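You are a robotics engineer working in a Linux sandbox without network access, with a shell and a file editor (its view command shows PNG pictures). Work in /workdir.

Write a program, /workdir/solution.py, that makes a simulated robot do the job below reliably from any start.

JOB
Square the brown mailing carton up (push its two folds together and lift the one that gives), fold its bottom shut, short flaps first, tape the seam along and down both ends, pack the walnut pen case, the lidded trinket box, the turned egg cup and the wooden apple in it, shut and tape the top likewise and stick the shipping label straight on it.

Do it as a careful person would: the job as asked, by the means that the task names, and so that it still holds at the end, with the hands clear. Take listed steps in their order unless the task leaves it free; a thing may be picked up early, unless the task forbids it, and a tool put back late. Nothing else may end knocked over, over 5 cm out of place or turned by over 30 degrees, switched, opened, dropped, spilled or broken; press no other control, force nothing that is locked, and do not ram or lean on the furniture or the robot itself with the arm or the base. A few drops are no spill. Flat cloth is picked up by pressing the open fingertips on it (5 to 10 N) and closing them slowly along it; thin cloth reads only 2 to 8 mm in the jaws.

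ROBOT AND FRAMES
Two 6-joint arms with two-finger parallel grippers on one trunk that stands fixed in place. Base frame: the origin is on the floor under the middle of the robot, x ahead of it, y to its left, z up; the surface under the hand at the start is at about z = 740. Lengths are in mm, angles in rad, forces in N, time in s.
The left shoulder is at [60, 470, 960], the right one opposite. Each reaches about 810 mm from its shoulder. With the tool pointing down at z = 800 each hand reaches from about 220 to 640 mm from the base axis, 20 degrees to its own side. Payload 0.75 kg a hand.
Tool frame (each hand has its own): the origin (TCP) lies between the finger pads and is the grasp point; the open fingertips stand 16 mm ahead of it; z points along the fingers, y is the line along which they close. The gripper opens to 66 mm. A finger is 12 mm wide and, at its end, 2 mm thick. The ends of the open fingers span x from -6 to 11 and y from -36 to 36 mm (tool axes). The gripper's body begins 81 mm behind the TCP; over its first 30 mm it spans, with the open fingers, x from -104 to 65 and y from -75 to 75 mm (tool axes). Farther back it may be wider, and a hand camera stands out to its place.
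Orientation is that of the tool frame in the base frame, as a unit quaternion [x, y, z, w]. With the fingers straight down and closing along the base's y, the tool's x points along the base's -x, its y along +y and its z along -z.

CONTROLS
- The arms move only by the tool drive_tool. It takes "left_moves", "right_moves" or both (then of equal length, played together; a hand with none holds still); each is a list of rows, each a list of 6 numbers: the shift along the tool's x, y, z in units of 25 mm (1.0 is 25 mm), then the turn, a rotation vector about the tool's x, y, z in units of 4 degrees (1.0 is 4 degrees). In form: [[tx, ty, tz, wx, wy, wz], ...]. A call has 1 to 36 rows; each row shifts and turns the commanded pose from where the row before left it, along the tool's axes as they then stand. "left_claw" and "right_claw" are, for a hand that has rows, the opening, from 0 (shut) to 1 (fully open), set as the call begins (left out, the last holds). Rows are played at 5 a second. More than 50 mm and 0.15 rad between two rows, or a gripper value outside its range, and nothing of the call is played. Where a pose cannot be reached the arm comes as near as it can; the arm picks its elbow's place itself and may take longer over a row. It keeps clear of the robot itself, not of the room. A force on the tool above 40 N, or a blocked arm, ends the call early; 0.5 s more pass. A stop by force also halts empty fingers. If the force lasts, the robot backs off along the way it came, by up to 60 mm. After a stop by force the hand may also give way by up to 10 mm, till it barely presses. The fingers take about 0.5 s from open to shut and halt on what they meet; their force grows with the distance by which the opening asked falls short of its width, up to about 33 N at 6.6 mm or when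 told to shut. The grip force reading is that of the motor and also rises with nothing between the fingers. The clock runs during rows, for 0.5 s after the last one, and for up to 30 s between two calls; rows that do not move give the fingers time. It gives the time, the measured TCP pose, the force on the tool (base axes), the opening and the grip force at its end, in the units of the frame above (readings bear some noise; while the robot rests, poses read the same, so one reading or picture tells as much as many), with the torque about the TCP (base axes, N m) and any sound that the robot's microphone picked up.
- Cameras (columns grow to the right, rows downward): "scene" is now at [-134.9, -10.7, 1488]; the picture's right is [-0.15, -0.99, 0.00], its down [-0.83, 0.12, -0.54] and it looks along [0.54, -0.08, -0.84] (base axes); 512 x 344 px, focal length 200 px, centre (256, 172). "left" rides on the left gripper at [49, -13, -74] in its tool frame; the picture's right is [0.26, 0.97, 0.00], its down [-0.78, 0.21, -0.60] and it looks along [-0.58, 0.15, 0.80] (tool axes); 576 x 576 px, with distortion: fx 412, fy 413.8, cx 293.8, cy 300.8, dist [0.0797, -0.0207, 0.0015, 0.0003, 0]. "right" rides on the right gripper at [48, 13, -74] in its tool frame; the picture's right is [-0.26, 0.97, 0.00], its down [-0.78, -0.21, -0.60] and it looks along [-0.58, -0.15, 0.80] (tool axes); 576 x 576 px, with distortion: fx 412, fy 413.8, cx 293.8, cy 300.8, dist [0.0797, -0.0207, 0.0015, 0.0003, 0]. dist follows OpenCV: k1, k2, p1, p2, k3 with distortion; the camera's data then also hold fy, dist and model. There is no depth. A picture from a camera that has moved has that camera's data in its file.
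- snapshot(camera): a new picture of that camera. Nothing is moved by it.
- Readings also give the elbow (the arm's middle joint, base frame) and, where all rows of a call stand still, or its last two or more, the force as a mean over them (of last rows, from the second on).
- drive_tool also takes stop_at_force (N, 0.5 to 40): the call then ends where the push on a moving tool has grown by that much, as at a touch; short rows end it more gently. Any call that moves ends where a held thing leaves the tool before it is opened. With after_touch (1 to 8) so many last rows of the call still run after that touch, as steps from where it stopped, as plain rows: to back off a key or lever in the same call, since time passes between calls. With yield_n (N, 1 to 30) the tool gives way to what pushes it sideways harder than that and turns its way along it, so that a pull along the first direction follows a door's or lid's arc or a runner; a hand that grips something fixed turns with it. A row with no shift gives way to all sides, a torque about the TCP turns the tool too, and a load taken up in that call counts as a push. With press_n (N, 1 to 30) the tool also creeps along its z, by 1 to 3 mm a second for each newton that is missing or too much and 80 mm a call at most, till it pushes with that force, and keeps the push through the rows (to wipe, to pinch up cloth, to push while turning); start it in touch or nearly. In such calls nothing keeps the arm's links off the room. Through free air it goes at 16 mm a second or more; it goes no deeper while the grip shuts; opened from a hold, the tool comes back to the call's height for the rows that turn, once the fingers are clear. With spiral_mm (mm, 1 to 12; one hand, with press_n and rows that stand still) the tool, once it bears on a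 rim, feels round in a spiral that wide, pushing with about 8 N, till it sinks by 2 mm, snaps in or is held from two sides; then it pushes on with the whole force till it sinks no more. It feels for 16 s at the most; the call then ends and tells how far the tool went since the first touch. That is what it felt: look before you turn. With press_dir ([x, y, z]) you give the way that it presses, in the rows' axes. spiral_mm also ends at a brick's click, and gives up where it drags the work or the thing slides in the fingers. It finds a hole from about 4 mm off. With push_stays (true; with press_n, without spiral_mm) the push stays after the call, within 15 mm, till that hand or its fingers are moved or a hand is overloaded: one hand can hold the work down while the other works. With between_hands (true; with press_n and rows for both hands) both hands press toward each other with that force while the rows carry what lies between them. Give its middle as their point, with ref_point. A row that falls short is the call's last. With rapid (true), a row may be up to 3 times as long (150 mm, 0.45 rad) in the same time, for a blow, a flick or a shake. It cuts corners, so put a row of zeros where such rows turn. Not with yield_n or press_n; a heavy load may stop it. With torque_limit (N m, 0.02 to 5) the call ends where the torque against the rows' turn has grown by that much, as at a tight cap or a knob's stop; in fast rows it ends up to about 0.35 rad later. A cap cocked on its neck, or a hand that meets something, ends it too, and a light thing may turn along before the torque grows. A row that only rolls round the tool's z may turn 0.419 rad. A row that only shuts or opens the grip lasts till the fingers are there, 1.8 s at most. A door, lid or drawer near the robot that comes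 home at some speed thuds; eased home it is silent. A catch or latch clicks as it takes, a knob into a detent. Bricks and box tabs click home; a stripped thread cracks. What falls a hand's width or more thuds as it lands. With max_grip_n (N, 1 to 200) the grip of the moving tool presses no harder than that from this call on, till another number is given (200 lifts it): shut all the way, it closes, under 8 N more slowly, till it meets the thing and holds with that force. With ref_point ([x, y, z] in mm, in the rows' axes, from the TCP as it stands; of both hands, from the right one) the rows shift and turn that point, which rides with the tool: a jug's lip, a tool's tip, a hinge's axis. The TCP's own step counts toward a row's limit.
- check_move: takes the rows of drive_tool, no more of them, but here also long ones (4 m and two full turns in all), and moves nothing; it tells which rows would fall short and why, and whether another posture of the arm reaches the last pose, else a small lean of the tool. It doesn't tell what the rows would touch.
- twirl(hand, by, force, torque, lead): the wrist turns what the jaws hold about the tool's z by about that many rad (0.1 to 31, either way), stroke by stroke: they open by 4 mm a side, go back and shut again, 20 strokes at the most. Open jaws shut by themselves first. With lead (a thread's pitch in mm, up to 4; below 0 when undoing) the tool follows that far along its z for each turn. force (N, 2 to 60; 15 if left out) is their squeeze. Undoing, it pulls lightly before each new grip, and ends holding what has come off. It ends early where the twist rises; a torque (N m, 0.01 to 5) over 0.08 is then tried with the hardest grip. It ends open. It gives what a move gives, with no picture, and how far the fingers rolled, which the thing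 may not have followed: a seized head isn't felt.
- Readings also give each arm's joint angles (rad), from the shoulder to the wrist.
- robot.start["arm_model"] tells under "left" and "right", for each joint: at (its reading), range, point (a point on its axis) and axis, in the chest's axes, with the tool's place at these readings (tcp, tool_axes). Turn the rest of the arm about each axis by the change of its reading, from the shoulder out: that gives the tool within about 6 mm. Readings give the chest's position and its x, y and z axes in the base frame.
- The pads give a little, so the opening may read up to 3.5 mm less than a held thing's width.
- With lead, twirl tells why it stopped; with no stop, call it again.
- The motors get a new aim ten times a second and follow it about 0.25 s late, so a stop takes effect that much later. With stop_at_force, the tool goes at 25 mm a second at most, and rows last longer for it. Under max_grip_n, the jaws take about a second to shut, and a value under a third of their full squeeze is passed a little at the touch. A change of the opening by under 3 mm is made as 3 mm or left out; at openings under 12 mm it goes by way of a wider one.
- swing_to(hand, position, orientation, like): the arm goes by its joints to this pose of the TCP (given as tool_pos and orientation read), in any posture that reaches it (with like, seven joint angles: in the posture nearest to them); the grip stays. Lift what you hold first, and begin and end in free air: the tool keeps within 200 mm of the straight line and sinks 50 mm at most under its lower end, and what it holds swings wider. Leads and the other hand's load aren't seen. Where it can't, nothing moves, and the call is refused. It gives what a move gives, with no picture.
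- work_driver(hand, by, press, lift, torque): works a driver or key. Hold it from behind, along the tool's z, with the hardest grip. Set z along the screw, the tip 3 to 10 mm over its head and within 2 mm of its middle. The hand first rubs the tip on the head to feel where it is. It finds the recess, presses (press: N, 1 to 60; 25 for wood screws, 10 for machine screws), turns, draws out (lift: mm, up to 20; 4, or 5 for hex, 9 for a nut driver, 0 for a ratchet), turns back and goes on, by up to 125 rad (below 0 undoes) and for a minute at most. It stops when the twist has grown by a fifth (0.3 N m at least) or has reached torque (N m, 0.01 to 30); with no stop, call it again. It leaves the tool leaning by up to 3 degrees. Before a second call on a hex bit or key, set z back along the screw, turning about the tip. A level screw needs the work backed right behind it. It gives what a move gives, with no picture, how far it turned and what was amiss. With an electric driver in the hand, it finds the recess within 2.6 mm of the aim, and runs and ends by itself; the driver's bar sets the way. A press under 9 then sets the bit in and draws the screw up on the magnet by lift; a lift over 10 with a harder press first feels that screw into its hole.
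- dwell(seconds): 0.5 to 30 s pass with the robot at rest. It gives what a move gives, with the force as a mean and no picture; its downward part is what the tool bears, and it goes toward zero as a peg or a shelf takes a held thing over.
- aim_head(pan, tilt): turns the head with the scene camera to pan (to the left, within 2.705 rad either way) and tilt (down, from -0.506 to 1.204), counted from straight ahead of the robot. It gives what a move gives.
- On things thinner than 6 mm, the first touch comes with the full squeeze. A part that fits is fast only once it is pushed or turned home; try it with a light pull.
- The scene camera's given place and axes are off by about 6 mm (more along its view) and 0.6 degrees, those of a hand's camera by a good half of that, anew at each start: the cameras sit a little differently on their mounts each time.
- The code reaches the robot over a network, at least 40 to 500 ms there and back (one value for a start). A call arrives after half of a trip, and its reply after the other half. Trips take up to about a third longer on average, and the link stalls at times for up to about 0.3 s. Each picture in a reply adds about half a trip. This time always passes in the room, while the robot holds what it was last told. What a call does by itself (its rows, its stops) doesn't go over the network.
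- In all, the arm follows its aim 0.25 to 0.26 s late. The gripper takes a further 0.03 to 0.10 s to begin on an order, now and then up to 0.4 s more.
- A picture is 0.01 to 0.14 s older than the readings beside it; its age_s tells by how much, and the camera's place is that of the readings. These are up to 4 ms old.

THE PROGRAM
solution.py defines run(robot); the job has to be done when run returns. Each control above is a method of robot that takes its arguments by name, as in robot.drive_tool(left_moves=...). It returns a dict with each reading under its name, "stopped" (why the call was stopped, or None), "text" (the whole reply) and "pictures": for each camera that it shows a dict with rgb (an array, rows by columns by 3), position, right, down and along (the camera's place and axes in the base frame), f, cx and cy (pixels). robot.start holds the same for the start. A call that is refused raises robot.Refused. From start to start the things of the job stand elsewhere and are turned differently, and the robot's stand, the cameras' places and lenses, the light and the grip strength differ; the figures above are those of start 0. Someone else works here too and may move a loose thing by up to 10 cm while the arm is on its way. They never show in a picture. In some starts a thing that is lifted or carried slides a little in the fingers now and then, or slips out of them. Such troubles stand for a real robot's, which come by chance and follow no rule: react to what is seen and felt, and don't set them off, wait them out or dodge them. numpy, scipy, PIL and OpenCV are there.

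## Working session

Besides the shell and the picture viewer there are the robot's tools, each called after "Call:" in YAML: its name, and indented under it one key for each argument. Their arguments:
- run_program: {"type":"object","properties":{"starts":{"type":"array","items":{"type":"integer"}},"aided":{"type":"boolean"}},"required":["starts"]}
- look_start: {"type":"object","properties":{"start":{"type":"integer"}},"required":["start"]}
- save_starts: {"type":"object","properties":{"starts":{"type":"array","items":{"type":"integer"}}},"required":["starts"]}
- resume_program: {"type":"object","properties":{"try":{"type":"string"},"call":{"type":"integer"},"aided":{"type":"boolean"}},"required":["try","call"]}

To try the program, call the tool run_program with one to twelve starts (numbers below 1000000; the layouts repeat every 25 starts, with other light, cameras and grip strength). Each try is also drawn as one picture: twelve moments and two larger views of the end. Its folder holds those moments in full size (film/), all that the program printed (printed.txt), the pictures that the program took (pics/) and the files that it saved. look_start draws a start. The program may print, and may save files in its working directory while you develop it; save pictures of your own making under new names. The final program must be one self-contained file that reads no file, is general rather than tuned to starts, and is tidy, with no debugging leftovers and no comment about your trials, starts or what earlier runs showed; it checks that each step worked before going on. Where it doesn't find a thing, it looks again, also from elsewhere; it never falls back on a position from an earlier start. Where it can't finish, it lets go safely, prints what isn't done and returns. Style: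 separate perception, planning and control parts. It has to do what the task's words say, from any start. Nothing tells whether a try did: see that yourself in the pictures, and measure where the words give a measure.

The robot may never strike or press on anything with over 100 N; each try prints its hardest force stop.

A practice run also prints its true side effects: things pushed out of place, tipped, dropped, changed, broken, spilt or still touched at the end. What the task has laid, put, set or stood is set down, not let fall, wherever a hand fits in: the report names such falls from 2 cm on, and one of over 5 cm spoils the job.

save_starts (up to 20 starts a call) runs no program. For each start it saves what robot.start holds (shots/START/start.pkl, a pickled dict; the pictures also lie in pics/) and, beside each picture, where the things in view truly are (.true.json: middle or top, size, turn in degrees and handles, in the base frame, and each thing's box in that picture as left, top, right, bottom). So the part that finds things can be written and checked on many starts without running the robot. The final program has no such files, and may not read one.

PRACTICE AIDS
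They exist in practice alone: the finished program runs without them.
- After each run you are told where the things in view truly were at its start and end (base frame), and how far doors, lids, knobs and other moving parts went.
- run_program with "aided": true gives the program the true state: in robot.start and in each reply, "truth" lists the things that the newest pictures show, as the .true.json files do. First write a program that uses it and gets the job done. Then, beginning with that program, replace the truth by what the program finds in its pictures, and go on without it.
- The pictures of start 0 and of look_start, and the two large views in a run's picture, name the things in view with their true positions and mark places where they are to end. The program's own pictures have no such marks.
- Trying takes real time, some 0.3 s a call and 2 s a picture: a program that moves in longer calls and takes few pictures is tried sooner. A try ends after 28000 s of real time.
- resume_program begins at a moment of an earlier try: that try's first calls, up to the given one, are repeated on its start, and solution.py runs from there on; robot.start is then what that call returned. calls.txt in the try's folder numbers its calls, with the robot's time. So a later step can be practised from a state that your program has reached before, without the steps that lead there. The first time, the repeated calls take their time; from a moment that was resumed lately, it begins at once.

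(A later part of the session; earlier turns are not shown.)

```bash
cd /workdir && cat runs/067_start0/log.txt | grep -v "^ *[0-9]* drive\|^ *[0-9]* snap" | tail -60 | cut -c1-220; cat tools/lg.sh tools/mv.sh; cat ex/dev.py
```

```text
864 t1407 trace:1878<hold_shut:2574 | l [290.9 -65.  861.4] lag [ 0.   0.2 -0.6] F [ 0 -1 12] push [-0.8  0.7 -6.6] gap 33.9
865 t1408 trace:1878<hold_shut:2574 | l [290.9 -65.  861.3] lag [ 0.   0.2 -0.5] F [ 0 -1 12] push [-0.8  0.8 -6.9] gap 33.9
865 WAY take the tape gun room 23 cost 6 right
867 t1417 begin:1974<approach:2081 | r [ 488.5 -570.1  878.8] lag [ 0.3 -0.5  0.2] F [0 0 2] push [0. 0. 0.] gap 49.8
868 SIGHT tape gun right True [ 528.4 -544.8] 11 err [-2.7 -0.1] 0.9 age 0 0.0s
868 WAY take the tape gun room 22 cost 6 right
869 t1419 begin:1974<approach:2081 | r [ 488.7 -569.8  878.2] lag [-0.2  0.2  0.8] F [ 2 -1  1] push [0. 0. 0.] gap 49.8
870 t1421 take_gun:2192<tape:2769 | r [ 489.7 -569.8  803.7] lag [-1.2  0.2  0.3] F [1 0 1] push [0. 0. 0.] gap 49.8
871 t1422 settle:1895<take_gun:2193 | r [ 489.2 -569.3  803.3] lag [-0.7 -0.2  0.7] F [ 3 -2 -1] push [0. 0. 0.] gap 49.8
872 t1423 take_gun:2194<tape:2769 | r [ 488.1 -568.7  768.4] lag [ 0.4 -0.8  0.6] F [1 0 2] push [0. 0. 0.] gap 49.8
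873 t1425 claw:1900<grip_on:2122 | r [ 487.8 -569.   767.1] lag [ 0.7 -0.6  1.9] F [ 1 -1  7] push [0. 0. 0.] gap 21.9
874 t1430 take_gun:2198<tape:2769 | r [ 496.4 -616.7  905.1] lag [-0.7 -1.7  2.7] F [ 0  0 -7] push [0. 0. 0.] gap 21.9
874 WAY tape the seam there is no room or reach to tape the seam
874 PRINT Trouble with the step 'tape the top': there is no room or reach to tape the seam.
874   at attempt:2786 > <lambda>:2734 > tape:2770 > run_tape:2589 > taping:1497 > way:1334
874 PRINT failed at call 874
875 t1432 release:2225<attempt:2786 | r [ 496.7 -616.8  906.1] lag [-1.1 -1.6  1.7] F [ 2 -1 -6] push [0. 0. 0.] gap 21.9
875 WAY take the tape gun room 24 cost 6 right
876 t1433 lay_gun:2206<release:2236 | r [ 497.6 -616.4  907.1] lag [-0.1 -0.   0.7] F [ 5 -4 -5] push [0. 0. 0.] gap 21.9
878 HELD (array([ 0.7,  0. , -2.5]), array([ 0. , -1.9,  0. ])) 0.8s
879 t1440 lay_gun:2210<release:2236 | r [ 499.2 -568.9  799.7] lag [-1.3 -0.6  0.5] F [ 6 -2 -5] push [0. 0. 0.] gap 21.9
880 t1441 lay_gun:2212<release:2236 | r [ 490.7 -566.9  768.7] lag [ 0.1 -0.6  0.3] F [ 5 -1 -4] push [0. 0. 0.] gap 21.9
881 t1442 lay_gun:2214<release:2236 | r [ 490.3 -566.8  768.5] lag [ 0.5 -0.7  0.5] F [ 4 -1 -4] push [0. 0. 0.] gap 21.9
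882 t1445 claw:1900<let_go:2134 | r [ 490.3 -566.8  768.6] lag [ 0.5 -0.7  0.4] F [-2  0  1] push [0. 0. 0.] gap 49.8
883 t1446 lay_gun:2216<release:2236 | r [ 490.8 -566.6  878.8] lag [-0.  -0.9  0.2] F [ 0 -1 -2] push [0. 0. 0.] gap 49.8
885 t1456 park:1993<attempt:2786 | r [ 312.3 -470.7 1185.7] lag [ 0.7  0.1 -2.2] F [ 1  0 -1] push [0. 0. 0.] gap 49.8
887 t1458 release:2225<attempt:2786 | l [290.9 -65.1 861.3] lag [-0.   0.4 -0.5] F [-1  3 10] push [0. 0. 0.] gap 34.2
888 t1460 claw:1900<release:2231 | l [290.9 -65.1 861.3] lag [-0.   0.4 -0.5] F [-2  3  9] push [0. 0. 0.] gap 34.2
889 t1462 release:2234<attempt:2786 | l [276.5 -57.2 943. ] lag [0.9 0.2 0.8] F [ 0  0 -2] push [0. 0. 0.] gap 34.5
890 t1466 park:1993<attempt:2786 | l [ 332.   326.  1188.7] lag [ 0.2 -0.2 -1. ] F [3 0 3] push [0. 0. 0.] gap 34.5
891 t1468 claw:1900<park:1995 | l [ 331.1  326.4 1188.7] lag [ 1.  -0.6 -1. ] F [ 3 -1  2] push [0. 0. 0.] gap 66.0
893 SIGHT tape gun None True [ 530.9 -542.8] 9 err [-2.1 -1.1] -0.4 age 10 0.0s
896 TRACK hold_shut:2571<tape:2768 [ 347.9 -109.8  792.2] yaw -25.5 lean 90.0 [90. 90. 90. 90.] err [2.6 1.7 0.2] spread 0.0 yaw -0.3 0.2s
896 WAY hold the flaps down room 47 cost 0 left
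897 t1475 begin:1974<hold_shut:2572 | l [282.5 -78.5 926. ] lag [ 0.  -0.1  2.8] F [-2  6 -1] push [0. 0. 0.] gap 66.0
898 t1476 hold_shut:2573<tape:2768 | l [281.7 -79.1 900.3] lag [ 0.8  0.5 -0.4] F [ 0 -1  4] push [0. 0. 0.] gap 66.0
899 t1477 trace:1878<hold_shut:2574 | l [282.1 -78.9 894.1] lag [ 0.4  0.3 -0.7] F [ 1 -2  5] push [ 0.1  0.2 -0.3] gap 58.2
900 t1478 trace:1878<hold_shut:2574 | l [282.  -79.3 889.8] lag [ 0.5  0.7 -2.9] F [ 0 -1  6] push [ 0.1  0.3 -0.8] gap 50.1
901 t1480 trace:1878<hold_shut:2574 | l [282.1 -78.9 881.8] lag [ 0.4  0.3 -1.5] F [ 0 -2  7] push [ 0.1  0.6 -2.6] gap 44.1
902 t1481 trace:1878<hold_shut:2574 | l [282.4 -78.8 875.1] lag [ 0.1  0.2 -1.2] F [-1  0  7] push [ 0.2  0.7 -3.6] gap 37.8
903 t1482 trace:1878<hold_shut:2574 | l [282.7 -77.9 868.6] lag [-0.2 -0.7 -1.2] F [-1 -1  8] push [ 0.2  0.8 -4.4] gap 37.5
904 t1483 trace:1878<hold_shut:2574 | l [282.9 -78.  861.7] lag [-0.3 -0.6 -0.9] F [ 0 -1  8] push [ 0.3  0.4 -5.2] gap 33.0
905 t1484 trace:1878<hold_shut:2574 | l [282.9 -78.  861.3] lag [-0.3 -0.6 -0.5] F [1 0 8] push [ 0.3  0.2 -5.7] gap 33.0
906 t1485 trace:1878<hold_shut:2574 | l [283.  -77.9 861.4] lag [-0.4 -0.7 -0.6] F [0 0 8] push [ 0.4 -0.1 -6. ] gap 33.0
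906 WAY take the tape gun room 15 cost 3 right
908 t1494 begin:1974<approach:2081 | r [ 491.  -565.5  878.4] lag [-0.5 -1.1  0.6] F [1 0 2] push [0. 0. 0.] gap 49.8
909 SIGHT tape gun right True [ 531.2 -541.6] 10 err [-1.9  0.1] 0.0 age 0 0.0s
909 WAY take the tape gun room 13 cost 3 right
910 t1496 begin:1974<approach:2081 | r [ 491.2 -564.8  877.4] lag [-0.3 -1.   1.6] F [0 0 0] push [0. 0. 0.] gap 49.8
911 t1498 take_gun:2192<tape:2769 | r [ 490.9 -564.6  802.9] lag [ 0.  -1.3  1.1] F [0 0 1] push [0. 0. 0.] gap 49.8
912 t1498 settle:1895<take_gun:2193 | r [ 490.  -566.1  802.9] lag [0.9 0.3 1.1] F [ 4 -2 -2] push [0. 0. 0.] gap 49.8
913 t1499 settle:1895<take_gun:2193 | r [ 490.  -565.7  803.6] lag [ 0.9 -0.1  0.4] F [ 1  0 -2] push [0. 0. 0.] gap 49.8
914 t1501 take_gun:2194<tape:2769 | r [ 490.6 -565.   769.2] lag [ 0.3 -0.8 -0.2] F [ 0 -1  2] push [0. 0. 0.] gap 49.8
915 t1503 claw:1900<grip_on:2122 | r [ 490.5 -564.8  768.8] lag [ 0.4 -1.   0.2] F [0 0 6] push [0. 0. 0.] gap 21.6
916 t1508 take_gun:2198<tape:2769 | r [ 527.6 -608.9  903.9] lag [-0.6 -0.8  3.9] F [ 1 -1 -7] push [0. 0. 0.] gap 21.6
916 WAY tape the seam there is no room or reach to tape the seam
916 PRINT Trouble with the step 'tape the top': there is no room or reach to tape the seam.
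916   at attempt:2786 > <lambda>:2734 > tape:2770 > run_tape:2589 > taping:1497 > way:1334
916 PRINT failed at call 916
916 PRINT ended at call 916
#!/bin/sh
# lg.sh run_start from to [all]: log lines between two calls
awk -v a=$2 -v b=$3 '$1>=a && $1<=b' /workdir/runs/$(echo $1 | sed 's/_/_start/')*/log.txt | { if [ -z "$4" ]; then grep -v '^[0-9]* t[0-9]' | grep -v '^[0-9]* snap \(left\|right\)' | grep -v 'SIGHT .* None True'; else grep -- "$4"; fi; } | sed 's/array//g; s/  */ /g' | cut -c1-${W:-200}
#!/bin/sh
# mv.sh run_start from to: all log lines, compact
awk -v a=$2 -v b=$3 '$1>=a && $1<=b' /workdir/runs/$(echo $1 | sed 's/_/_start/')*/log.txt | grep -v '^[0-9]* snap \(left\|right\)' | sed -E 's/<[a-z_]+:[0-9]+//; s/ t[0-9]+ / /; s/array//g; s/ +/ /g; s/\[ /[/g; s/ \]/]/g; s/ push \[-?0. -?0. -?0.\]//g; s/(-?[0-9]+)\.[0-9]?/\1/g; s/ \|/|/g' | cut -c1-${W:-190}


# ---------------------------------------------------------------- development harness
import pickle, os, sys, json, time, glob, traceback
np.set_printoptions(precision=1, suppress=True, linewidth=220)
DEV = dict(src=None, call=0, stop=None, last=None, quiet=False)
class _P(pickle.Pickler):
    def persistent_id(s, o):
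        if isinstance(o, Tap): return 'TAP'
        return o.__name__ if isinstance(o, type) and globals().get(o.__name__) is o else None
class _U(pickle.Unpickler):
    def persistent_load(s, n): return globals()[n]
def dump(o, path):
    with open(path, 'wb') as f: _P(f).dump(o)
def undump(path): return _U(open(path, 'rb')).load()
def rundir(k):
    a, _, b = str(k).partition('_'); return glob.glob('/workdir/runs/%03d_start%s' % (int(a), b or '*'))[0]
def chain(k):
    """[(folder, first own call, last call used)] from the oldest on"""
    out, upto = [], 10 ** 9
    while k is not None:
        d = rundir(k); m = json.load(open(d + '/parent.json')); out.insert(0, (d, m['call'], upto)); k, upto = m['src'], min(upto, m['call'])
    return out
def records(k):
    R = {}
    for d, a, b in chain(k):
        with open(d + '/rec.pkl', 'rb') as f:
            while True:
                try: r = pickle.load(f)
                except Exception: break
                if r[0] <= b: R[r[0]] = r[1:]
    return R
def packed(rep):
    rep = dict(rep)
    if rep.get('pictures'): rep['pictures'] = {k: dict(p, rgb=cv2.imencode('.png', np.asarray(p['rgb']), [cv2.IMWRITE_PNG_COMPRESSION, 1])[1]) for k, p in rep['pictures'].items()}
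    return rep
def unpacked(rep):
    rep = dict(rep)
    if rep.get('pictures'): rep['pictures'] = {k: dict(p, rgb=cv2.imdecode(p['rgb'], 1)) for k, p in rep['pictures'].items()}
    return rep
class Ended(BaseException): pass
LOGF = None
def log(*a):
    global LOGF
    if DEV['quiet']: return
    LOGF = LOGF or open('log.txt', 'w')
    print(TAP.n, *a, file=LOGF, flush=True)
class Tap:
    def __init__(s, robot, rec):
        s.r, s.rec, s.n, s.T, s.t, s.W = robot, rec, 0, {}, 0, Pose(); s.Refused = robot.Refused
        s.start = unpacked(rec[0][2]) if rec else robot.start; s.f = open('rec.pkl', 'wb'); s.note(s.start); s.warned = 0
        if not rec: pickle.dump((0, 'start', {}, packed(s.start)), s.f)
    def note(s, rep):
        s.t = rep.get('time', s.t)
        for t in rep.get('truth') or []: s.T[t['name'].replace('brown mailing carton', 'c').strip()] = dict(t, n=s.n)
    def __getattr__(s, k):
        if k.startswith('__'): raise AttributeError(k)
        def f(**a):
            if s.n < DEV['call']:
                s.n += 1; name, args, rep = s.rec[s.n]
                same = name == k and set(args) == set(a) and all(np.shape(a[x]) == np.shape(args[x]) and (isinstance(a[x], str) or np.allclose(a[x], args[x], atol=.02)) for x in a)
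                if not same:
                    print('REPLAY DIVERGES at', s.n, name, k); raise Ended
                if isinstance(rep, str): raise s.Refused(rep)
                rep = unpacked(rep)
            else:
                if DEV['stop'] and s.n >= DEV['stop']: raise Ended
                try: rep = getattr(s.r, k)(**a)
                except s.Refused as e:
                    s.n += DEV.get('refused_counts', 1); log('REFUSED', k, e); pickle.dump((s.n, k, a, str(e)), s.f); raise
                s.n += 1; pickle.dump((s.n, k, a, packed(rep)), s.f); s.f.flush()
            s.note(rep)
            if rep.get('stopped'): log('STOP', rep['stopped'])
            elif k != 'snapshot':
                for l in rep.get('text', '').split('\n'):
                    if l and 'joints allow' not in l and not l.startswith(('time', 'left_', 'right_', 'chest', 'head pan')): log('TEXT', l[:160])
            else: log('snap', a['camera'], angles())
            return rep
        return f
def angles():
    return ' '.join('%s=%.0f' % (''.join(w[0] for w in k.split()[1:]), t['now']) for k, t in sorted(TAP.T.items()) if 'now' in t and k[:2] == 'c ' and t['n'] == TAP.n)
def where():
    f, out = sys._getframe(2), []
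    while f and len(out) < 2:
        if f.f_code.co_name not in ('follow', 'move', 'press', 'w', 'travel', 'go', 'alone', '<listcomp>', '<dictcomp>', '<genexpr>', '<lambda>'): out.append('%s:%d' % (f.f_code.co_name, f.f_lineno))
        f = f.f_back
    return '<'.join(out)
def wrap_(cls, name, after):
    old = getattr(cls, name) if cls else globals()[name]
    def w(*a, **k):
        t = time.process_time()
        try: r = old(*a, **k)
        except Failed as e:
            after(e, time.process_time() - t, *a, **k); raise
        after(r, time.process_time() - t, *a, **k); return r
    setattr(cls, name, w) if cls else globals().__setitem__(name, w)
def _follow(r, t, b, paths, *a, **k):
    log('t%.0f' % TAP.t, where(), *['| %s %s lag %s F %s push %s gap %.1f' % (h.name[0], h.pose(h.point), h.lag, np.round(h.force).astype(int), h.push, h.gap) for h in paths])
TRUE = {'tape gun': 'red tape gun', 'label': 'shipping label', 'trinket box': 'lidded trinket box', 'apple': 'wooden apple', 'pen case': 'walnut pen case', 'egg cup': 'turned egg cup'}
def _sight(r, t, c, name, view, *a, **k):
    T = TAP.T.get(TRUE[name]); P = c.things.get(name); e = ''
    if T and P and r is True:
        Q = TAP.W @ Pose(T['centre'], rz((T['yaw'] + 90 * (name == 'label')) * DEG)); s = THINGS[name].symmetry
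        e = 'err %s %.1f age %d' % ((P.p - Q.p)[:2], wrap(P.yaw - Q.yaw, s) / DEG if s else 0, TAP.n - T['n'])
    log('SIGHT', name, view.hand, r, P and P.p[:2], P and round(P.yaw / DEG), e, '%.1fs' % t)
def carton_error(c):
    mine = np.array([b.pose.p for b in c.blocks()[::3]]); e = []
    for k in ('c', 'c right wall', 'c back wall', 'c left wall'):
        T = TAP.T.get(k)
        if T and T['n'] >= TAP.n - 3:
            d = mine - TAP.W(T['centre']); e.append(d[np.linalg.norm(d, axis=1).argmin()])
    T = TAP.T.get('c')
    return 'err %s spread %.1f yaw %.1f' % (np.mean(e, 0), np.abs(e - np.mean(e, 0)).max(), wrap(c.pose.yaw - TAP.W.yaw - T['yaw'] * DEG, np.pi) / DEG) if e and T else ''
def _track(r, t, c, *h, **k):
    if isinstance(r, Failed): return log('TRACK FAILED', where())
    log('TRACK', where(), r.pose.p, 'yaw %.1f lean %.1f' % (r.pose.yaw / DEG, r.lean / DEG), np.round(r.flaps[0] / DEG), carton_error(r), '%.1fs' % t)
def _cal(r, t, c):
    if isinstance(r, Failed): return
    T = TAP.T.get('c')
    if T: TAP.W = c.carton.place @ on_table(*T['centre'][:2], T['yaw'] * DEG).inverse()
    log('CAL', c.carton.place.p, c.carton.pose.yaw / DEG, 'W', TAP.W([400, -150, 740]) - [400, -150, 740], TAP.W.yaw / DEG, c.eyes.head_error.p, c.table.tolist(), '%.1fs' % t)
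    for h in c.body.hands.values(): log('CAL', h.name, h.arm.errors[:6] / DEG, h.arm.errors[6:9])
wrap_(Body, 'follow', _follow); wrap_(Cell, 'sight', _sight); wrap_(Cell, 'track', _track); wrap_(Cell, 'calibrate', _cal)
wrap_(None, 'calibrate', lambda r, t, *a: log('CALMISS', np.round(r[1], 1).tolist()))
wrap_(None, 'plan_workplace', lambda r, t, *a: log('WORKPLACE', r if isinstance(r, Failed) else ([(p.p[:2], round(p.yaw / DEG)) for p in r[0]], r[2]), '%.1fs' % t))
wrap_(Planner, 'way', lambda r, t, p, what, *a, **k: where().count('ways:') or not what or log('WAY', what, r if isinstance(r, Failed) else 'room %.0f cost %.0f %s' % (r.room, r.cost, r.arm.name)))
wrap_(Planner, 'moving', lambda r, t, *a, **k: log('MOVING', r and [(w.arm.name, round(w.room), w.detail.p[:2], round(np.arccos(-w[1].R[2, 2]) / DEG)) for w in r], '%.1fs' % t))
wrap_(None, 'fit_held', lambda r, t, v, l, tool, held, *a: log('HELD', r and (r.p - held.p, turn_vector(r.R @ held.R.T) / DEG), '%.1fs' % t))
_print = print
def print(*a, **k):
    _print(*a, **k)
    if 'file' not in k and 'TAP' in globals():
        log('PRINT', *a)
        if sys.exc_info()[0]: log('  at', ' > '.join('%s:%d' % (f.name, f.lineno) for f in traceback.extract_tb(sys.exc_info()[2]) if f.name != 'w'))
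def run(robot):
    global TAP, JOB
    rec = records(DEV['src']) if DEV['src'] else None
    json.dump(dict(src=DEV['src'], call=DEV['call']), open('parent.json', 'w'))
    TAP = Tap(robot, rec); first = 0
    cks = sorted((int(f.split('_')[-1][:-4]), f) for d, a, b in (chain(DEV['src']) if rec else []) for f in glob.glob(d + '/ck_*.pkl') if a <= int(f.split('_')[-1][:-4]) <= min(b, DEV.get('frm', DEV['call'])))
    if cks:
        TAP.n = cks[-1][0]; what, JOB, TAP.T, TAP.W, TAP.t = undump(cks[-1][1]); first = [w for w, _ in JOB.steps()].index(what)
        new = Job(TAP)
        for get in (lambda j: j, lambda j: j.cell, lambda j: j.cell.body, lambda j: j.cell.left, lambda j: j.cell.right, lambda j: j.cell.eyes):
            for k, v in vars(get(new)).items(): vars(get(JOB)).setdefault(k, v)
    else: JOB = Job(TAP)
    steps = JOB.steps()
    try:
        for i in range(first, len(steps)):
            what, step = steps[i]
            if TAP.n >= DEV['call']: dump((what, JOB, TAP.T, TAP.W, TAP.t), 'ck_%02d_%04d.pkl' % (i, TAP.n))
            log('STEP', i, what, 't%.0f' % TAP.t)
            if not JOB.do(what, step):
                print('Not done from', what, 'call', TAP.n); return
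            if what == DEV['last']: break
    except Ended: pass
    print('ended at call', TAP.n)
_recover = Job.recover
def recover(job, *a):
    DEV['tries'] = DEV.get('tries', 0) - 1
    print('failed at call', TAP.n)
    if DEV['tries'] < 0: raise Ended
    return _recover(job, *a)
Job.recover = recover
```

View /workdir/runs/067_start0/film.png

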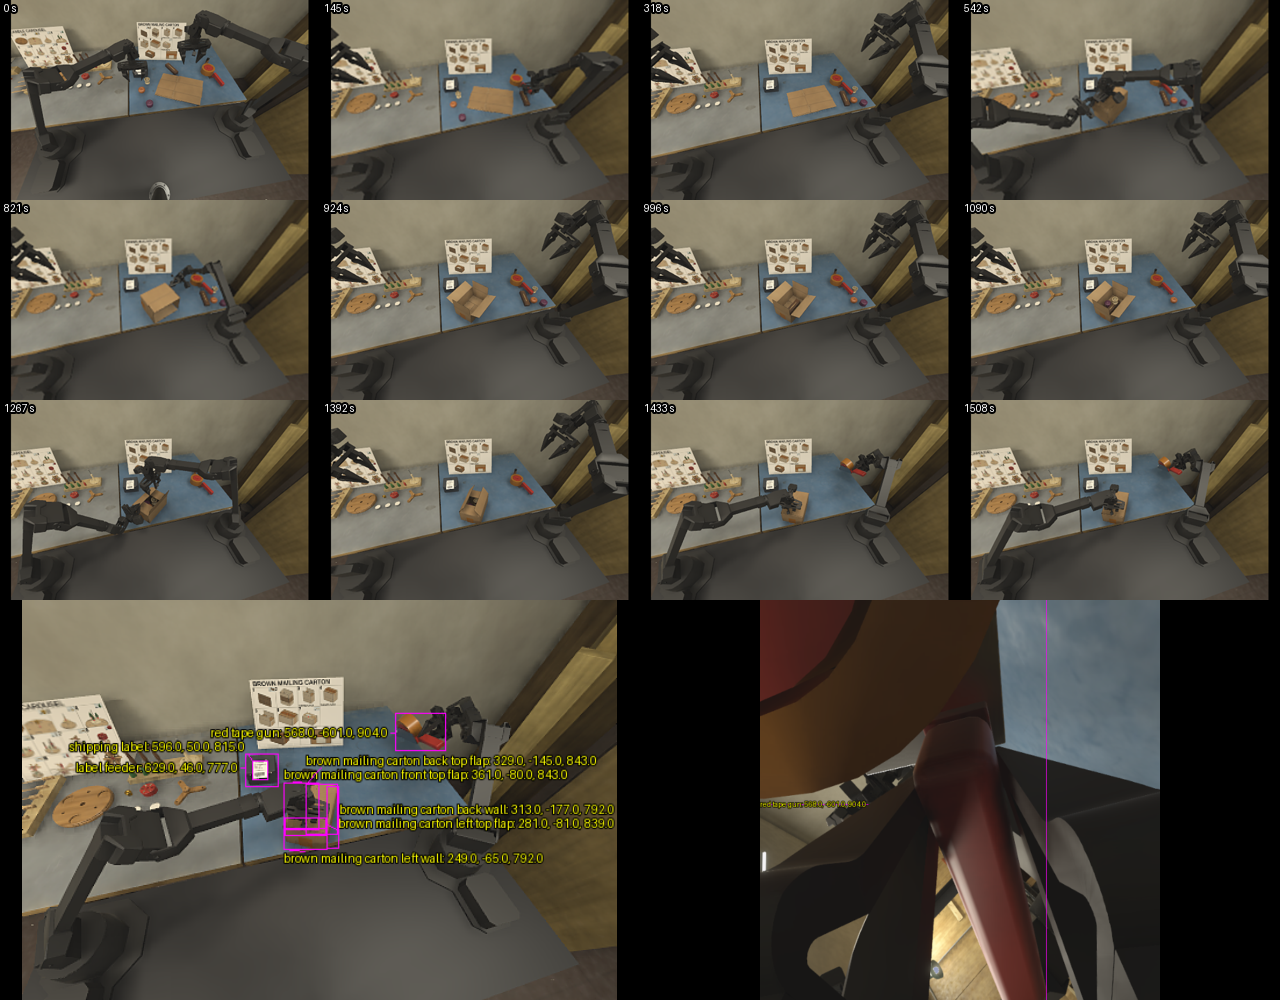

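```bash
cd /workdir && grep -n "STEP\|TRACK" runs/067_start0/log.txt | cut -d: -f2- | sed -n '/STEP 13/,$p' | cut -c1-170 | head -40; echo; grep "STEP\|TRACK" runs/067_start6/log.txt | sed -n '/STEP 13/,$p' | cut -c1-170 | head -30
```

```text
667 STEP 13 raise the flaps t1125
671 TRACK raise_flaps:2510<attempt:2786 [379.3 -82.1 792.2] yaw -47.9 lean 90.0 [-66.   0. -61.   0.] err [1.5 1.  0.2] spread 0.0 yaw -0.7 1.9s
708 TRACK raise_flaps:2522<attempt:2786 [380.3 -79.5 792.2] yaw -48.3 lean 90.0 [-13.   0. -12.   0.] err [1.8 1.2 0.2] spread 0.0 yaw -1.1 1.9s
708 STEP 14 fold the top shut t1192
711 TRACK fold_flaps:2530<attempt:2786 [380.3 -79.5 792.2] yaw -48.3 lean 90.0 [-13.   0. -12.   0.] err [1.8 1.2 0.2] spread 0.0 yaw -1.1 1.9s
745 TRACK fold_flaps:2540<attempt:2786 [376.1 -72.7 792.2] yaw -49.0 lean 90.0 [-13.  98. -12.  98.] err [2.  3.9 0.2] spread 0.8 yaw -0.8 0.1s
765 TRACK fold_flaps:2551<attempt:2786 [377.8 -72.3 792.2] yaw -50.1 lean 90.0 [-13.  88.  62.  88.] err [ 3.   2.5 -0.5] spread 1.5 yaw -0.9 0.1s
790 TRACK fold_flaps:2561<attempt:2786 [382.3 -69.4 792.2] yaw -48.5 lean 90.0 [50. 88. 38. 88.] err [3.5 2.1 0.2] spread 0.7 yaw -0.3 0.2s
806 STEP 15 tape the top t1330
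809 TRACK hold_shut:2571<tape:2768 [373.9 -71.5 792.2] yaw -45.1 lean 90.0 [50. 88. 48. 88.] err [2.4 1.3 0.2] spread 0.7 yaw 0.1 0.2s
833 TRACK hold_shut:2571<tape:2768 [361.9 -84.8 792.2] yaw -37.8 lean 90.0 [50. 88. 48. 88.] err [1.9 1.3 0.2] spread 0.0 yaw -0.6 0.2s
855 TRACK hold_shut:2571<tape:2768 [ 353.7 -100.8  792.2] yaw -29.8 lean 90.0 [50. 88. 48. 88.] err [2.3 2.  0.2] spread 0.0 yaw -0.6 0.3s
896 TRACK hold_shut:2571<tape:2768 [ 347.9 -109.8  792.2] yaw -25.5 lean 90.0 [90. 90. 90. 90.] err [2.6 1.7 0.2] spread 0.0 yaw -0.3 0.2s

692 STEP 13 raise the flaps t1212
696 TRACK raise_flaps:2510<attempt:2786 [380.9 -89.1 792.2] yaw -48.1 lean 90.0 [-67.   0. -61.   0.] err [ 1.8 -0.1  0.2] spread 0.0 yaw -0.2 2.0s
732 TRACK raise_flaps:2522<attempt:2786 [381.6 -88.7 792.2] yaw -48.2 lean 90.0 [-13.   0. -10.   0.] err [ 1.6 -0.7  0.2] spread 0.0 yaw -0.4 1.9s
732 STEP 14 fold the top shut t1279
735 TRACK fold_flaps:2530<attempt:2786 [381.6 -88.7 792.2] yaw -48.2 lean 90.0 [-13.   0. -10.   0.] err [ 1.6 -0.7  0.2] spread 0.0 yaw -0.4 1.9s
767 TRACK fold_flaps:2540<attempt:2786 [374.5 -82.9 792.2] yaw -48.9 lean 90.0 [-13.  98. -10.  98.] err [-2.   0.4  0.2] spread 0.8 yaw 0.9 0.1s
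790 TRACK fold_flaps:2551<attempt:2786 [375.  -83.5 792.2] yaw -48.9 lean 90.0 [-13.  88.  62.  88.] err [-1.   1.4  0.2] spread 0.8 yaw -0.1 0.1s
815 TRACK fold_flaps:2561<attempt:2786 [376.1 -86.3 792.2] yaw -47.8 lean 90.0 [50. 88. 38. 88.] err [3.  0.3 0.2] spread 0.5 yaw 0.0 0.2s
831 STEP 15 tape the top t1420
834 TRACK hold_shut:2571<tape:2768 [ 346.8 -119.4  792.2] yaw -26.5 lean 90.0 [50. 88. 48. 88.] err [ 3.2 -0.   0.2] spread 0.3 yaw 0.3 0.4s
881 TRACK hold_shut:2571<tape:2768 [ 340.2 -126.6  792.2] yaw -23.9 lean 90.0 [90. 90. 90. 90.] err [0.8 0.3 0.2] spread 0.0 yaw -0.1 0.2s
927 TRACK hold_shut:2571<tape:2768 [ 336.6 -133.   792.2] yaw -21.1 lean 90.0 [90. 90. 90. 90.] err [ 2.  -0.7  0.2] spread 0.0 yaw -0.3 0.2s
973 TRACK hold_shut:2571<tape:2768 [ 336.2 -135.6  792.2] yaw -19.6 lean 90.0 [90. 90. 90. 90.] err [1.7 0.3 0.2] spread 0.0 yaw 0.2 0.3s
```

```bash
cd /workdir && W=150 tools/mv.sh 067_0 786 834; echo; W=150 tools/mv.sh 067_6 812 846
```

```text
786 fold_flaps:2557| r [245 -108 989] lag [2 -0 0] F [1 3 -1] gap 24
787 park:1993| r [315 -468 1185] lag [-2 -1 -1] F [-1 1 -2] gap 24
788 claw:1900| r [314 -468 1186] lag [-1 -2 -3] F [0 0 -2] gap 65
789 snap scene btf=35 bw=90 fbf=90 ftf=18 ltf=85 lw=90 rbf=90 rtf=85 rw=90
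790 TRACK fold_flaps:2561 [382 -69 792] yaw -48 lean 90 [50 88 38 88] err [3 2 0] spread 0 yaw -0 0s
790 WAY press the long flap room 48 cost 0 left
791 begin:1974| l [331 -24 1016] lag [0 -0 1] F [-1 3 1] gap 0
793 begin:1974| l [400 21 902] lag [-1 -1 4] F [1 -1 2] gap 0
794 settle:1895| l [396 20 905] lag [2 0 1] F [5 -4 -1] gap 0
795 trace:1878| l [394 15 904] lag [-1 -0 0] F [8 -4 -1] push [0 -0 1] gap 0
796 trace:1878| l [391 12 901] lag [-4 -2 -1] F [6 -4 0] push [0 -0 1] gap 0
797 trace:1878| l [383 5 898] lag [-1 -0 -2] F [6 -5 1] push [-0 -0 -0] gap 0
798 trace:1878| l [380 3 895] lag [-3 -2 -2] F [4 -1 2] push [-1 -0 -1] gap 0
799 trace:1878| l [370 -3 891] lag [2 0 -1] F [2 -1 2] push [-1 -1 -3] gap 0
800 trace:1878| l [368 -7 887] lag [0 1 -2] F [0 2 2] push [-0 -1 -4] gap 0
801 trace:1878| l [365 -10 883] lag [0 1 -3] F [-1 3 3] push [-1 -1 -6] gap 0
802 trace:1878| l [361 -15 873] lag [1 3 1] F [-2 4 5] push [-1 -0 -8] gap 0
803 trace:1878| l [358 -16 867] lag [1 2 0] F [-1 2 5] push [-1 1 -7] gap 0
804 trace:1878| l [357 -17 859] lag [1 2 -0] F [2 -4 12] push [-1 2 -7] gap 0
805 trace:1878| l [357 -16 859] lag [1 2 0] F [3 -4 11] push [-1 2 -7] gap 0
806 fold_flaps:2564| l [411 30 927] lag [-2 -1 4] F [-6 4 -1] gap 0
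806 STEP 15 tape the top t1330
807 snap scene btf=34 bw=90 fbf=90 ftf=33 ltf=85 lw=90 rbf=90 rtf=85 rw=90
807 SIGHT tape gun None True [528 -546] 10 err [-2 -1] 0 age 104 0s
808 snap scene btf=34 bw=90 fbf=90 ftf=33 ltf=85 lw=90 rbf=90 rtf=85 rw=90
809 TRACK hold_shut:2571 [373 -71 792] yaw -45 lean 90 [50 88 48 88] err [2 1 0] spread 0 yaw 0 0s
809 WAY hold the flaps down room 60 cost 0 left
810 begin:1974| l [322 -20 925] lag [0 0 3] F [0 -1 2] gap 65
811 settle:1895| l [322 -17 926] lag [0 -2 2] F [1 -3 -2] gap 65
812 settle:1895| l [324 -20 931] lag [-1 0 -2] F [0 -1 -2] gap 65
813 settle:1895| l [322 -21 930] lag [0 1 -1] F [3 -5 0] gap 65
814 hold_shut:2573| l [325 -18 899] lag [-2 -2 0] F [0 0 2] gap 66
815 trace:1878| l [326 -18 894] lag [-3 -2 -1] F [-1 3 4] push [-0 -0 0] gap 58
816 trace:1878| l [326 -19 888] lag [-3 -1 -1] F [1 0 4] push [-1 -0 -0] gap 50
817 trace:1878| l [323 -19 880] lag [-0 -0 0] F [0 3 4] push [-1 -0 -1] gap 44
818 trace:1878| l [321 -21 875] lag [0 1 -1] F [2 0 7] push [-1 -0 -1] gap 38
819 trace:1878| l [321 -22 873] lag [1 2 -5] F [0 2 11] push [-1 -0 -2] gap 36
820 trace:1878| l [319 -23 870] lag [3 3 -9] F [-3 3 17] push [-1 0 -5] gap 37
821 trace:1878| l [319 -23 869] lag [3 3 -8] F [-1 -1 19] push [-1 1 -11] gap 37
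822 trace:1878| l [318 -23 868] lag [3 3 -7] F [-1 -2 19] push [-1 3 -16] gap 37
822 PRINT Trouble with the step 'tape the top': the flaps don't go down.
822 at attempt:2786 > <lambda>:2734 > tape:2768 > hold_shut:2576
822 PRINT failed at call 822
824 release:2225| l [319 -24 868] lag [3 3 -7] F [-4 3 13] gap 37
825 claw:1900| l [318 -25 870] lag [4 5 -9] F [-1 -1 4] gap 38
826 release:2234| l [311 -9 943] lag [0 0 0] F [0 -2 -2] gap 37
827 park:1993| l [330 325 1187] lag [1 0 -0] F [3 0 1] gap 37
828 claw:1900| l [329 325 1189] lag [2 0 -1] F [1 0 0] gap 65
830 snap scene 
830 SIGHT tape gun None True [528 -545] 11 err [-2 -1] 0 age 127 0s
831 snap scene 
833 TRACK hold_shut:2571 [361 -84 792] yaw -37 lean 90 [50 88 48 88] err [1 1 0] spread 0 yaw -0 0s
833 WAY hold the flaps down room 60 cost 0 left
834 begin:1974| l [302 -42 926] lag [2 2 2] F [-1 3 0] gap 65

812 park:1993| r [312 -470 1186] lag [0 -0 -3] F [1 0 -2] gap 24
813 claw:1900| r [312 -470 1187] lag [0 -0 -4] F [1 0 0] gap 66
814 snap scene btf=34 bw=90 fbf=90 ftf=15 ltf=85 lw=90 rbf=90 rtf=85 rw=90
815 TRACK fold_flaps:2561 [376 -86 792] yaw -47 lean 90 [50 88 38 88] err [3 0 0] spread 0 yaw 0 0s
815 WAY press the long flap room 35 cost 0 left
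816 begin:1974| l [332 -34 1010] lag [1 0 2] F [-2 3 0] gap 0
818 begin:1974| l [390 4 901] lag [1 -0 5] F [6 -6 -1] gap 0
819 settle:1895| l [393 4 909] lag [-1 -0 -2] F [0 -1 -2] gap 0
820 trace:1878| l [387 0 903] lag [-2 -2 0] F [7 -5 0] push [-0 -0 -1] gap 0
821 trace:1878| l [378 -6 899] lag [1 -0 0] F [7 -5 -1] push [-0 -0 -1] gap 0
822 trace:1878| l [373 -11 896] lag [0 -0 -0] F [6 -4 0] push [0 -1 -0] gap 0
823 trace:1878| l [369 -17 895] lag [0 1 -2] F [6 -5 0] push [0 -1 -0] gap 0
824 trace:1878| l [366 -20 890] lag [-0 0 -0] F [0 0 -2] push [0 -1 -2] gap 0
825 trace:1878| l [363 -22 883] lag [-1 -1 1] F [1 1 0] push [-0 -0 -2] gap 0
826 trace:1878| l [356 -27 878] lag [1 1 2] F [-4 6 0] push [-0 -0 -1] gap 0
827 trace:1878| l [358 -28 873] lag [-2 -0 1] F [-3 7 1] push [-0 -0 -0] gap 0
828 trace:1878| l [357 -28 868] lag [-3 -2 -0] F [-3 7 1] push [-0 -0 0] gap 0
829 trace:1878| l [348 -33 856] lag [4 1 2] F [0 1 2] push [-1 -0 0] gap 0
830 trace:1878| l [348 -33 853] lag [3 1 6] F [2 -2 3] push [-0 -0 1] gap 0
831 fold_flaps:2564| l [405 14 927] lag [-4 -2 4] F [-6 4 0] gap 0
831 STEP 15 tape the top t1420
832 snap scene btf=31 bw=90 ftf=15 ltf=84 lw=90 rbf=90 rtf=84 rw=90
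832 SIGHT tape gun None True [438 -527] 10 err [3 0] 0 age 0 0s
833 snap scene btf=31 bw=90 ftf=15 ltf=84 lw=90 rbf=90 rtf=84 rw=90
834 TRACK hold_shut:2571 [346 -119 792] yaw -26 lean 90 [50 88 48 88] err [3 -0 0] spread 0 yaw 0 0s
834 WAY hold the flaps down room 37 cost 0 left
835 begin:1974| l [281 -85 925] lag [0 -1 3] F [0 -1 2] gap 65
836 settle:1895| l [284 -88 931] lag [-2 1 -2] F [0 0 -2] gap 65
837 settle:1895| l [283 -86 929] lag [-1 -0 -0] F [3 -8 1] gap 65
838 hold_shut:2573| l [283 -87 907] lag [-1 0 -7] F [0 1 11] gap 65
839 trace:1878| l [284 -85 894] lag [-2 -1 -1] F [0 2 9] push [-0 0 -4] gap 57
840 trace:1878| l [279 -86 881] lag [2 -1 5] F [1 2 4] push [-0 0 -5] gap 49
841 trace:1878| l [278 -86 873] lag [3 -1 7] F [1 -1 0] push [0 -0 -2] gap 44
842 trace:1878| l [279 -88 870] lag [3 0 3] F [2 -2 0] push [0 -2 2] gap 37
843 trace:1878| l [281 -89 869] lag [0 2 -2] F [0 1 1] push [1 -2 4] gap 35
844 trace:1878| l [282 -87 862] lag [-0 0 -1] F [0 0 1] push [1 -0 2] gap 35
845 trace:1878| l [282 -87 861] lag [-0 0 -0] F [0 -2 2] push [0 -0 1] gap 35
846 trace:1878| l [282 -87 860] lag [-0 0 0] F [0 -2 4] push [0 -0 1] gap 35
846 WAY take the tape gun room 40 cost 0 right
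```

```bash
cd /workdir && W=170 tools/mv.sh 067_8 365 441 | grep -v "begin\|settle" | cut -c1-150; sed -n '/^def taped_share/,/^def /p' src/34_finding.py; cat tools/rp.py
```

```text
365 snap scene bbf=90 bw=90 fbf=90 ftf=2 lbf=90 ltf=-0 lw=90 rbf=90
365 TRACK run_tape:2590 [341 -89 861] yaw -42 lean 90 [90 90 90 90] err [-0 -0 0] spread 1 yaw 0 0s
366 snap scene bbf=90 bw=90 fbf=90 ftf=2 lbf=90 ltf=-0 lw=90 rbf=90
367 HELD (([-0, 0 , 3]), ([0 , -6, -0])) 0s
367 WAY tape the seam room 17 cost 6 right
368 run_tape:2612| l [286 -38 930] lag [0 0 -0] F [-1 2 14] push [-0 -1 -16] gap 33
369 roll:2609| r [430 -178 861] lag [7 1 4] F [-3 1 -3] push [-0 -0 -0] gap 21
370 roll:2609| r [435 -173 863] lag [-0 -1 0] F [-3 0 -2] push [2 1 0] gap 21
371 roll:2609| r [434 -174 862] lag [-1 0 -0] F [2 0 -2] push [1 0 1] gap 21
372 roll:2609| r [426 -169 862] lag [4 -1 -0] F [9 -6 -7] push [-4 5 1] gap 21
373 roll:2609| r [426 -169 862] lag [4 -1 -0] F [9 -5 -8] push [-3 6 0] gap 21
374 roll:2609| r [426 -169 863] lag [4 -1 4] F [6 -3 -8] push [-1 5 0] gap 21
375 TEXT heard: rip
375 roll:2609| r [426 -168 874] lag [3 -3 2] F [6 -3 -8] push [-1 6 1] gap 21
376 TEXT heard: rip
376 roll:2609| r [426 -167 887] lag [3 -3 -0] F [6 -3 -8] push [-1 6 2] gap 21
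377 roll:2609| r [425 -167 896] lag [4 -4 -2] F [7 -2 -6] push [-0 5 2] gap 21
378 roll:2609| r [423 -165 900] lag [6 -5 1] F [6 -2 -7] push [-0 5 1] gap 22
379 roll:2609| r [421 -165 908] lag [8 -5 1] F [7 -2 -6] push [-0 5 1] gap 22
380 run_tape:2625| r [420 -162 915] lag [4 -4 2] F [7 -2 -6] push [0 5 2] gap 22
381 run_tape:2625| r [419 -161 916] lag [5 -5 3] F [3 -2 -6] push [-0 5 2] gap 22
382 run_tape:2625| r [419 -160 921] lag [5 -6 0] F [2 -2 -7] push [-0 5 2] gap 22
383 TEXT heard: rip
383 run_tape:2625| r [414 -154 929] lag [11 -12 -6] F [2 -2 -5] push [-0 6 2] gap 22
384 run_tape:2631| r [419 -163 919] lag [-6 7 6] F [5 -1 -1] push [2 3 -4] gap 21
385 roll:2609| r [416 -162 919] lag [-12 15 6] F [7 -2 2] push [2 4 -8] gap 22
386 roll:2609| r [404 -150 920] lag [-0 3 5] F [6 -1 1] push [0 7 -8] gap 23
387 run_tape:2633| r [407 -157 917] lag [-2 9 8] F [2 0 0] push [2 3 -8] gap 23
388 run_tape:2635| l [287 -39 960] lag [-0 0 -0] F [0 -1 -2] gap 33
388 WAY hold the carton room 60 cost 0 left
392 run_tape:2638| l [343 -0 927] lag [-1 -0 -0] F [1 -2 2] gap 40
393 run_tape:2639| l [344 0 927] lag [-2 -0 0] F [3 -3 18] push [-0 -0 -18] gap 40
394 roll:2609| r [401 -147 914] lag [2 0 11] F [3 3 -4] push [5 6 -5] gap 21
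395 roll:2609| r [400 -149 915] lag [3 2 10] F [0 -2 -3] push [6 7 -5] gap 21
396 roll:2609| r [395 -139 922] lag [-5 5 3] F [-1 -4 -2] push [8 8 -5] gap 21
397 roll:2609| r [369 -114 924] lag [-1 1 1] F [-1 -3 0] push [7 9 -5] gap 21
398 roll:2609| r [342 -91 923] lag [-1 1 2] F [0 -3 -1] push [7 9 -5] gap 21
399 TEXT heard: snap
399 roll:2609| r [317 -64 923] lag [-2 -2 2] F [0 -4 -1] push [6 9 -5] gap 21
400 roll:2609| r [299 -46 923] lag [-5 0 2] F [0 -4 0] push [5 8 -5] gap 21
401 TEXT heard: rip
401 roll:2609| r [280 -29 923] lag [-5 0 2] F [1 -4 0] push [4 7 -5] gap 21
402 TEXT heard: rip
402 roll:2609| r [268 -20 921] lag [-1 -1 4] F [0 -4 1] push [2 6 -5] gap 21
403 roll:2609| r [260 -13 922] lag [-2 -0 -1] F [2 -5 -3] push [1 5 1] gap 21
404 roll:2609| r [255 -8 921] lag [-3 0 -6] F [1 -4 -1] push [1 5 1] gap 21
405 TEXT heard: rip
405 roll:2609| r [253 -5 916] lag [-2 -2 -14] F [2 -3 1] push [0 4 -0] gap 22
406 TEXT heard: rip
406 roll:2609| r [269 -21 906] lag [-16 12 -12] F [-1 2 2] push [4 -0 -3] gap 22
407 roll:2609| r [267 -22 888] lag [-15 13 -6] F [-1 1 3] push [4 -0 -6] gap 24
408 roll:2609| r [267 -22 871] lag [-15 13 -3] F [0 2 4] push [4 -0 -8] gap 26
409 TEXT heard: rip
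409 roll:2609| r [269 -22 862] lag [-17 13 -4] F [0 2 4] push [4 0 -9] gap 27
410 TEXT heard: rip
410 run_tape:2652| r [237 10 884] lag [-21 14 -12] F [0 3 2] gap 27
411 run_tape:2654| r [176 64 1102] lag [-2 1 11] F [0 0 -6] gap 22
412 run_tape:2655| l [344 0 927] lag [-2 -0 0] F [-2 2 6] gap 40
413 run_tape:2656| l [381 38 1001] lag [-4 -0 -0] F [1 -1 -2] gap 40
414 park:1993| l [332 328 1188] lag [-0 -2 -1] F [3 0 2] gap 40
415 claw:1900| l [332 328 1188] lag [0 -3 -0] F [2 -1 2] gap 66
415 WAY take the tape gun room 26 cost 0 right
416 TEXT heard: snap
416 lay_gun:2206| r [334 36 1127] lag [-1 2 13] F [0 2 -6] gap 21
418 lay_gun:2206| r [426 -563 901] lag [0 0 6] F [-4 2 -4] gap 21
422 snap scene lbf=90 rbf=90 rtf=0 rw=90
423 HELD (([0, 0 , 3]), ([0 , -4, -0])) 1s
423 WAY take the tape gun room 19 cost 0 right
424 lay_gun:2206| r [421 -561 905] lag [2 -1 3] F [5 -2 -6] gap 21
428 lay_gun:2210| r [393 -528 796] lag [1 0 2] F [2 -1 -4] gap 21
429 lay_gun:2212| r [386 -527 766] lag [2 0 0] F [-2 0 14] gap 21
430 lay_gun:2214| r [386 -527 766] lag [2 0 0] F [-3 0 17] gap 21
431 claw:1900| r [384 -526 763] lag [3 0 3] F [1 0 2] gap 49
432 lay_gun:2216| r [365 -533 874] lag [2 1 0] F [0 0 -2] gap 49
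434 park:1993| r [312 -470 1180] lag [0 -0 3] F [0 1 -2] gap 49
435 snap scene lbf=90
437 TRACK check_tape:2662 [319 -67 861] yaw -43 lean 90 [90 90 90 90] err [0 -1 0] spread 0 yaw 1 0s
441 park:1993| l [334 330 1187] lag [-2 -4 0] F [0 0 -2] gap 66
441 PRINT Trouble with the step 'tape the bottom': the tape isn't on all of the seam.
441 at attempt:2786 > tape:2773 > check_tape:2673
441 PRINT failed at call 441
def taped_share(view, carton, points):
    """The share of those points on the carton's seam that the view shows to be more orange than
    the card on both sides, or None if it shows too few of them."""
    pixels = view.project(carton.pose(np.array(points)[:, None] + np.outer([-9, 9, -46, 46], Y)))
    seen = np.all(view.holds(pixels) & (view.sample(view.hidden, pixels) == 0), axis=1)
    warmth = view.sample(view.warmth, pixels)[seen]
    if seen.mean() < 0.5:
        return None
    return np.mean(warmth[:, :2].min(axis=1) > warmth[:, 2:].mean(axis=1) + 0.03)
"""offline replay: exec this, then replay(run, call[, frm]) -> JOB, VIEWS{n: view}, STATE{n: (things, carton)}. old=True uses the run's own code"""
import glob,os,sys,copy
os.makedirs('/workdir/tmp/rp',exist_ok=True); os.chdir('/workdir/tmp/rp'); sys.path.append('/workdir/tools'); from mont import mont
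SRC=os.environ.get('OLD')
exec(compile(open(glob.glob('/workdir/runs/%03d_*/solution.py'%int(SRC.split('_')[0]))[0]).read().split('\nDEV.update')[0] if SRC else ''.join(open(f).read() for f in sorted(glob.glob('/workdir/src/*.py'))+['/workdir/ex/dev.py']),'/workdir/solution.py','exec'))
VIEWS,STATE={},{}
def _v(r,t,e,*a): VIEWS[TAP.n]=r; STATE[TAP.n]=(dict(JOB.cell.things),copy.deepcopy(JOB.cell.carton),dict(TAP.T)) if 'JOB' in globals() else None
wrap_(Eyes,'view',_v)
class Dead:
    class Refused(Exception): pass
    def __getattr__(s,k): raise Ended
def replay(src,call,frm=None):
    DEV.update(src=src,call=call,frm=call if frm is None else frm); run(Dead())
def draw(view,solids=(),col=(0,255,0),im=None,hidden=True,crop=None,z=None):
    z=z or (1 if view.hand else 3)
    if im is None:
        im=(255*(view.rgb[...,::-1]/255.)**.7).astype(np.uint8).copy()
        if hidden: im[view.hidden>0,2]=np.minimum(im[view.hidden>0,2].astype(int)+40,255)
        im=cv2.resize(im,None,fx=z,fy=z,interpolation=cv2.INTER_CUBIC)
    for s in solids:
        if np.min((s-view.pose.p)@view.pose.R[:,2])>20: cv2.polylines(im,[cv2.convexHull((((view.project(thickened(s))+.5)*z-.5)*8).astype(np.int32))],True,col,1,cv2.LINE_AA,3)
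    return im
def around(im,view,p,r,z=None):
    z=z or (1 if view.hand else 3); u,v=(view.project(p)*z).astype(int); im=cv2.copyMakeBorder(im,r,r,r,r,0); return im[v:v+2*r,u:u+2*r]
def out(ims,cols=3,scale=1): mont(ims,'/workdir/tmp/m.png',cols,scale)
```

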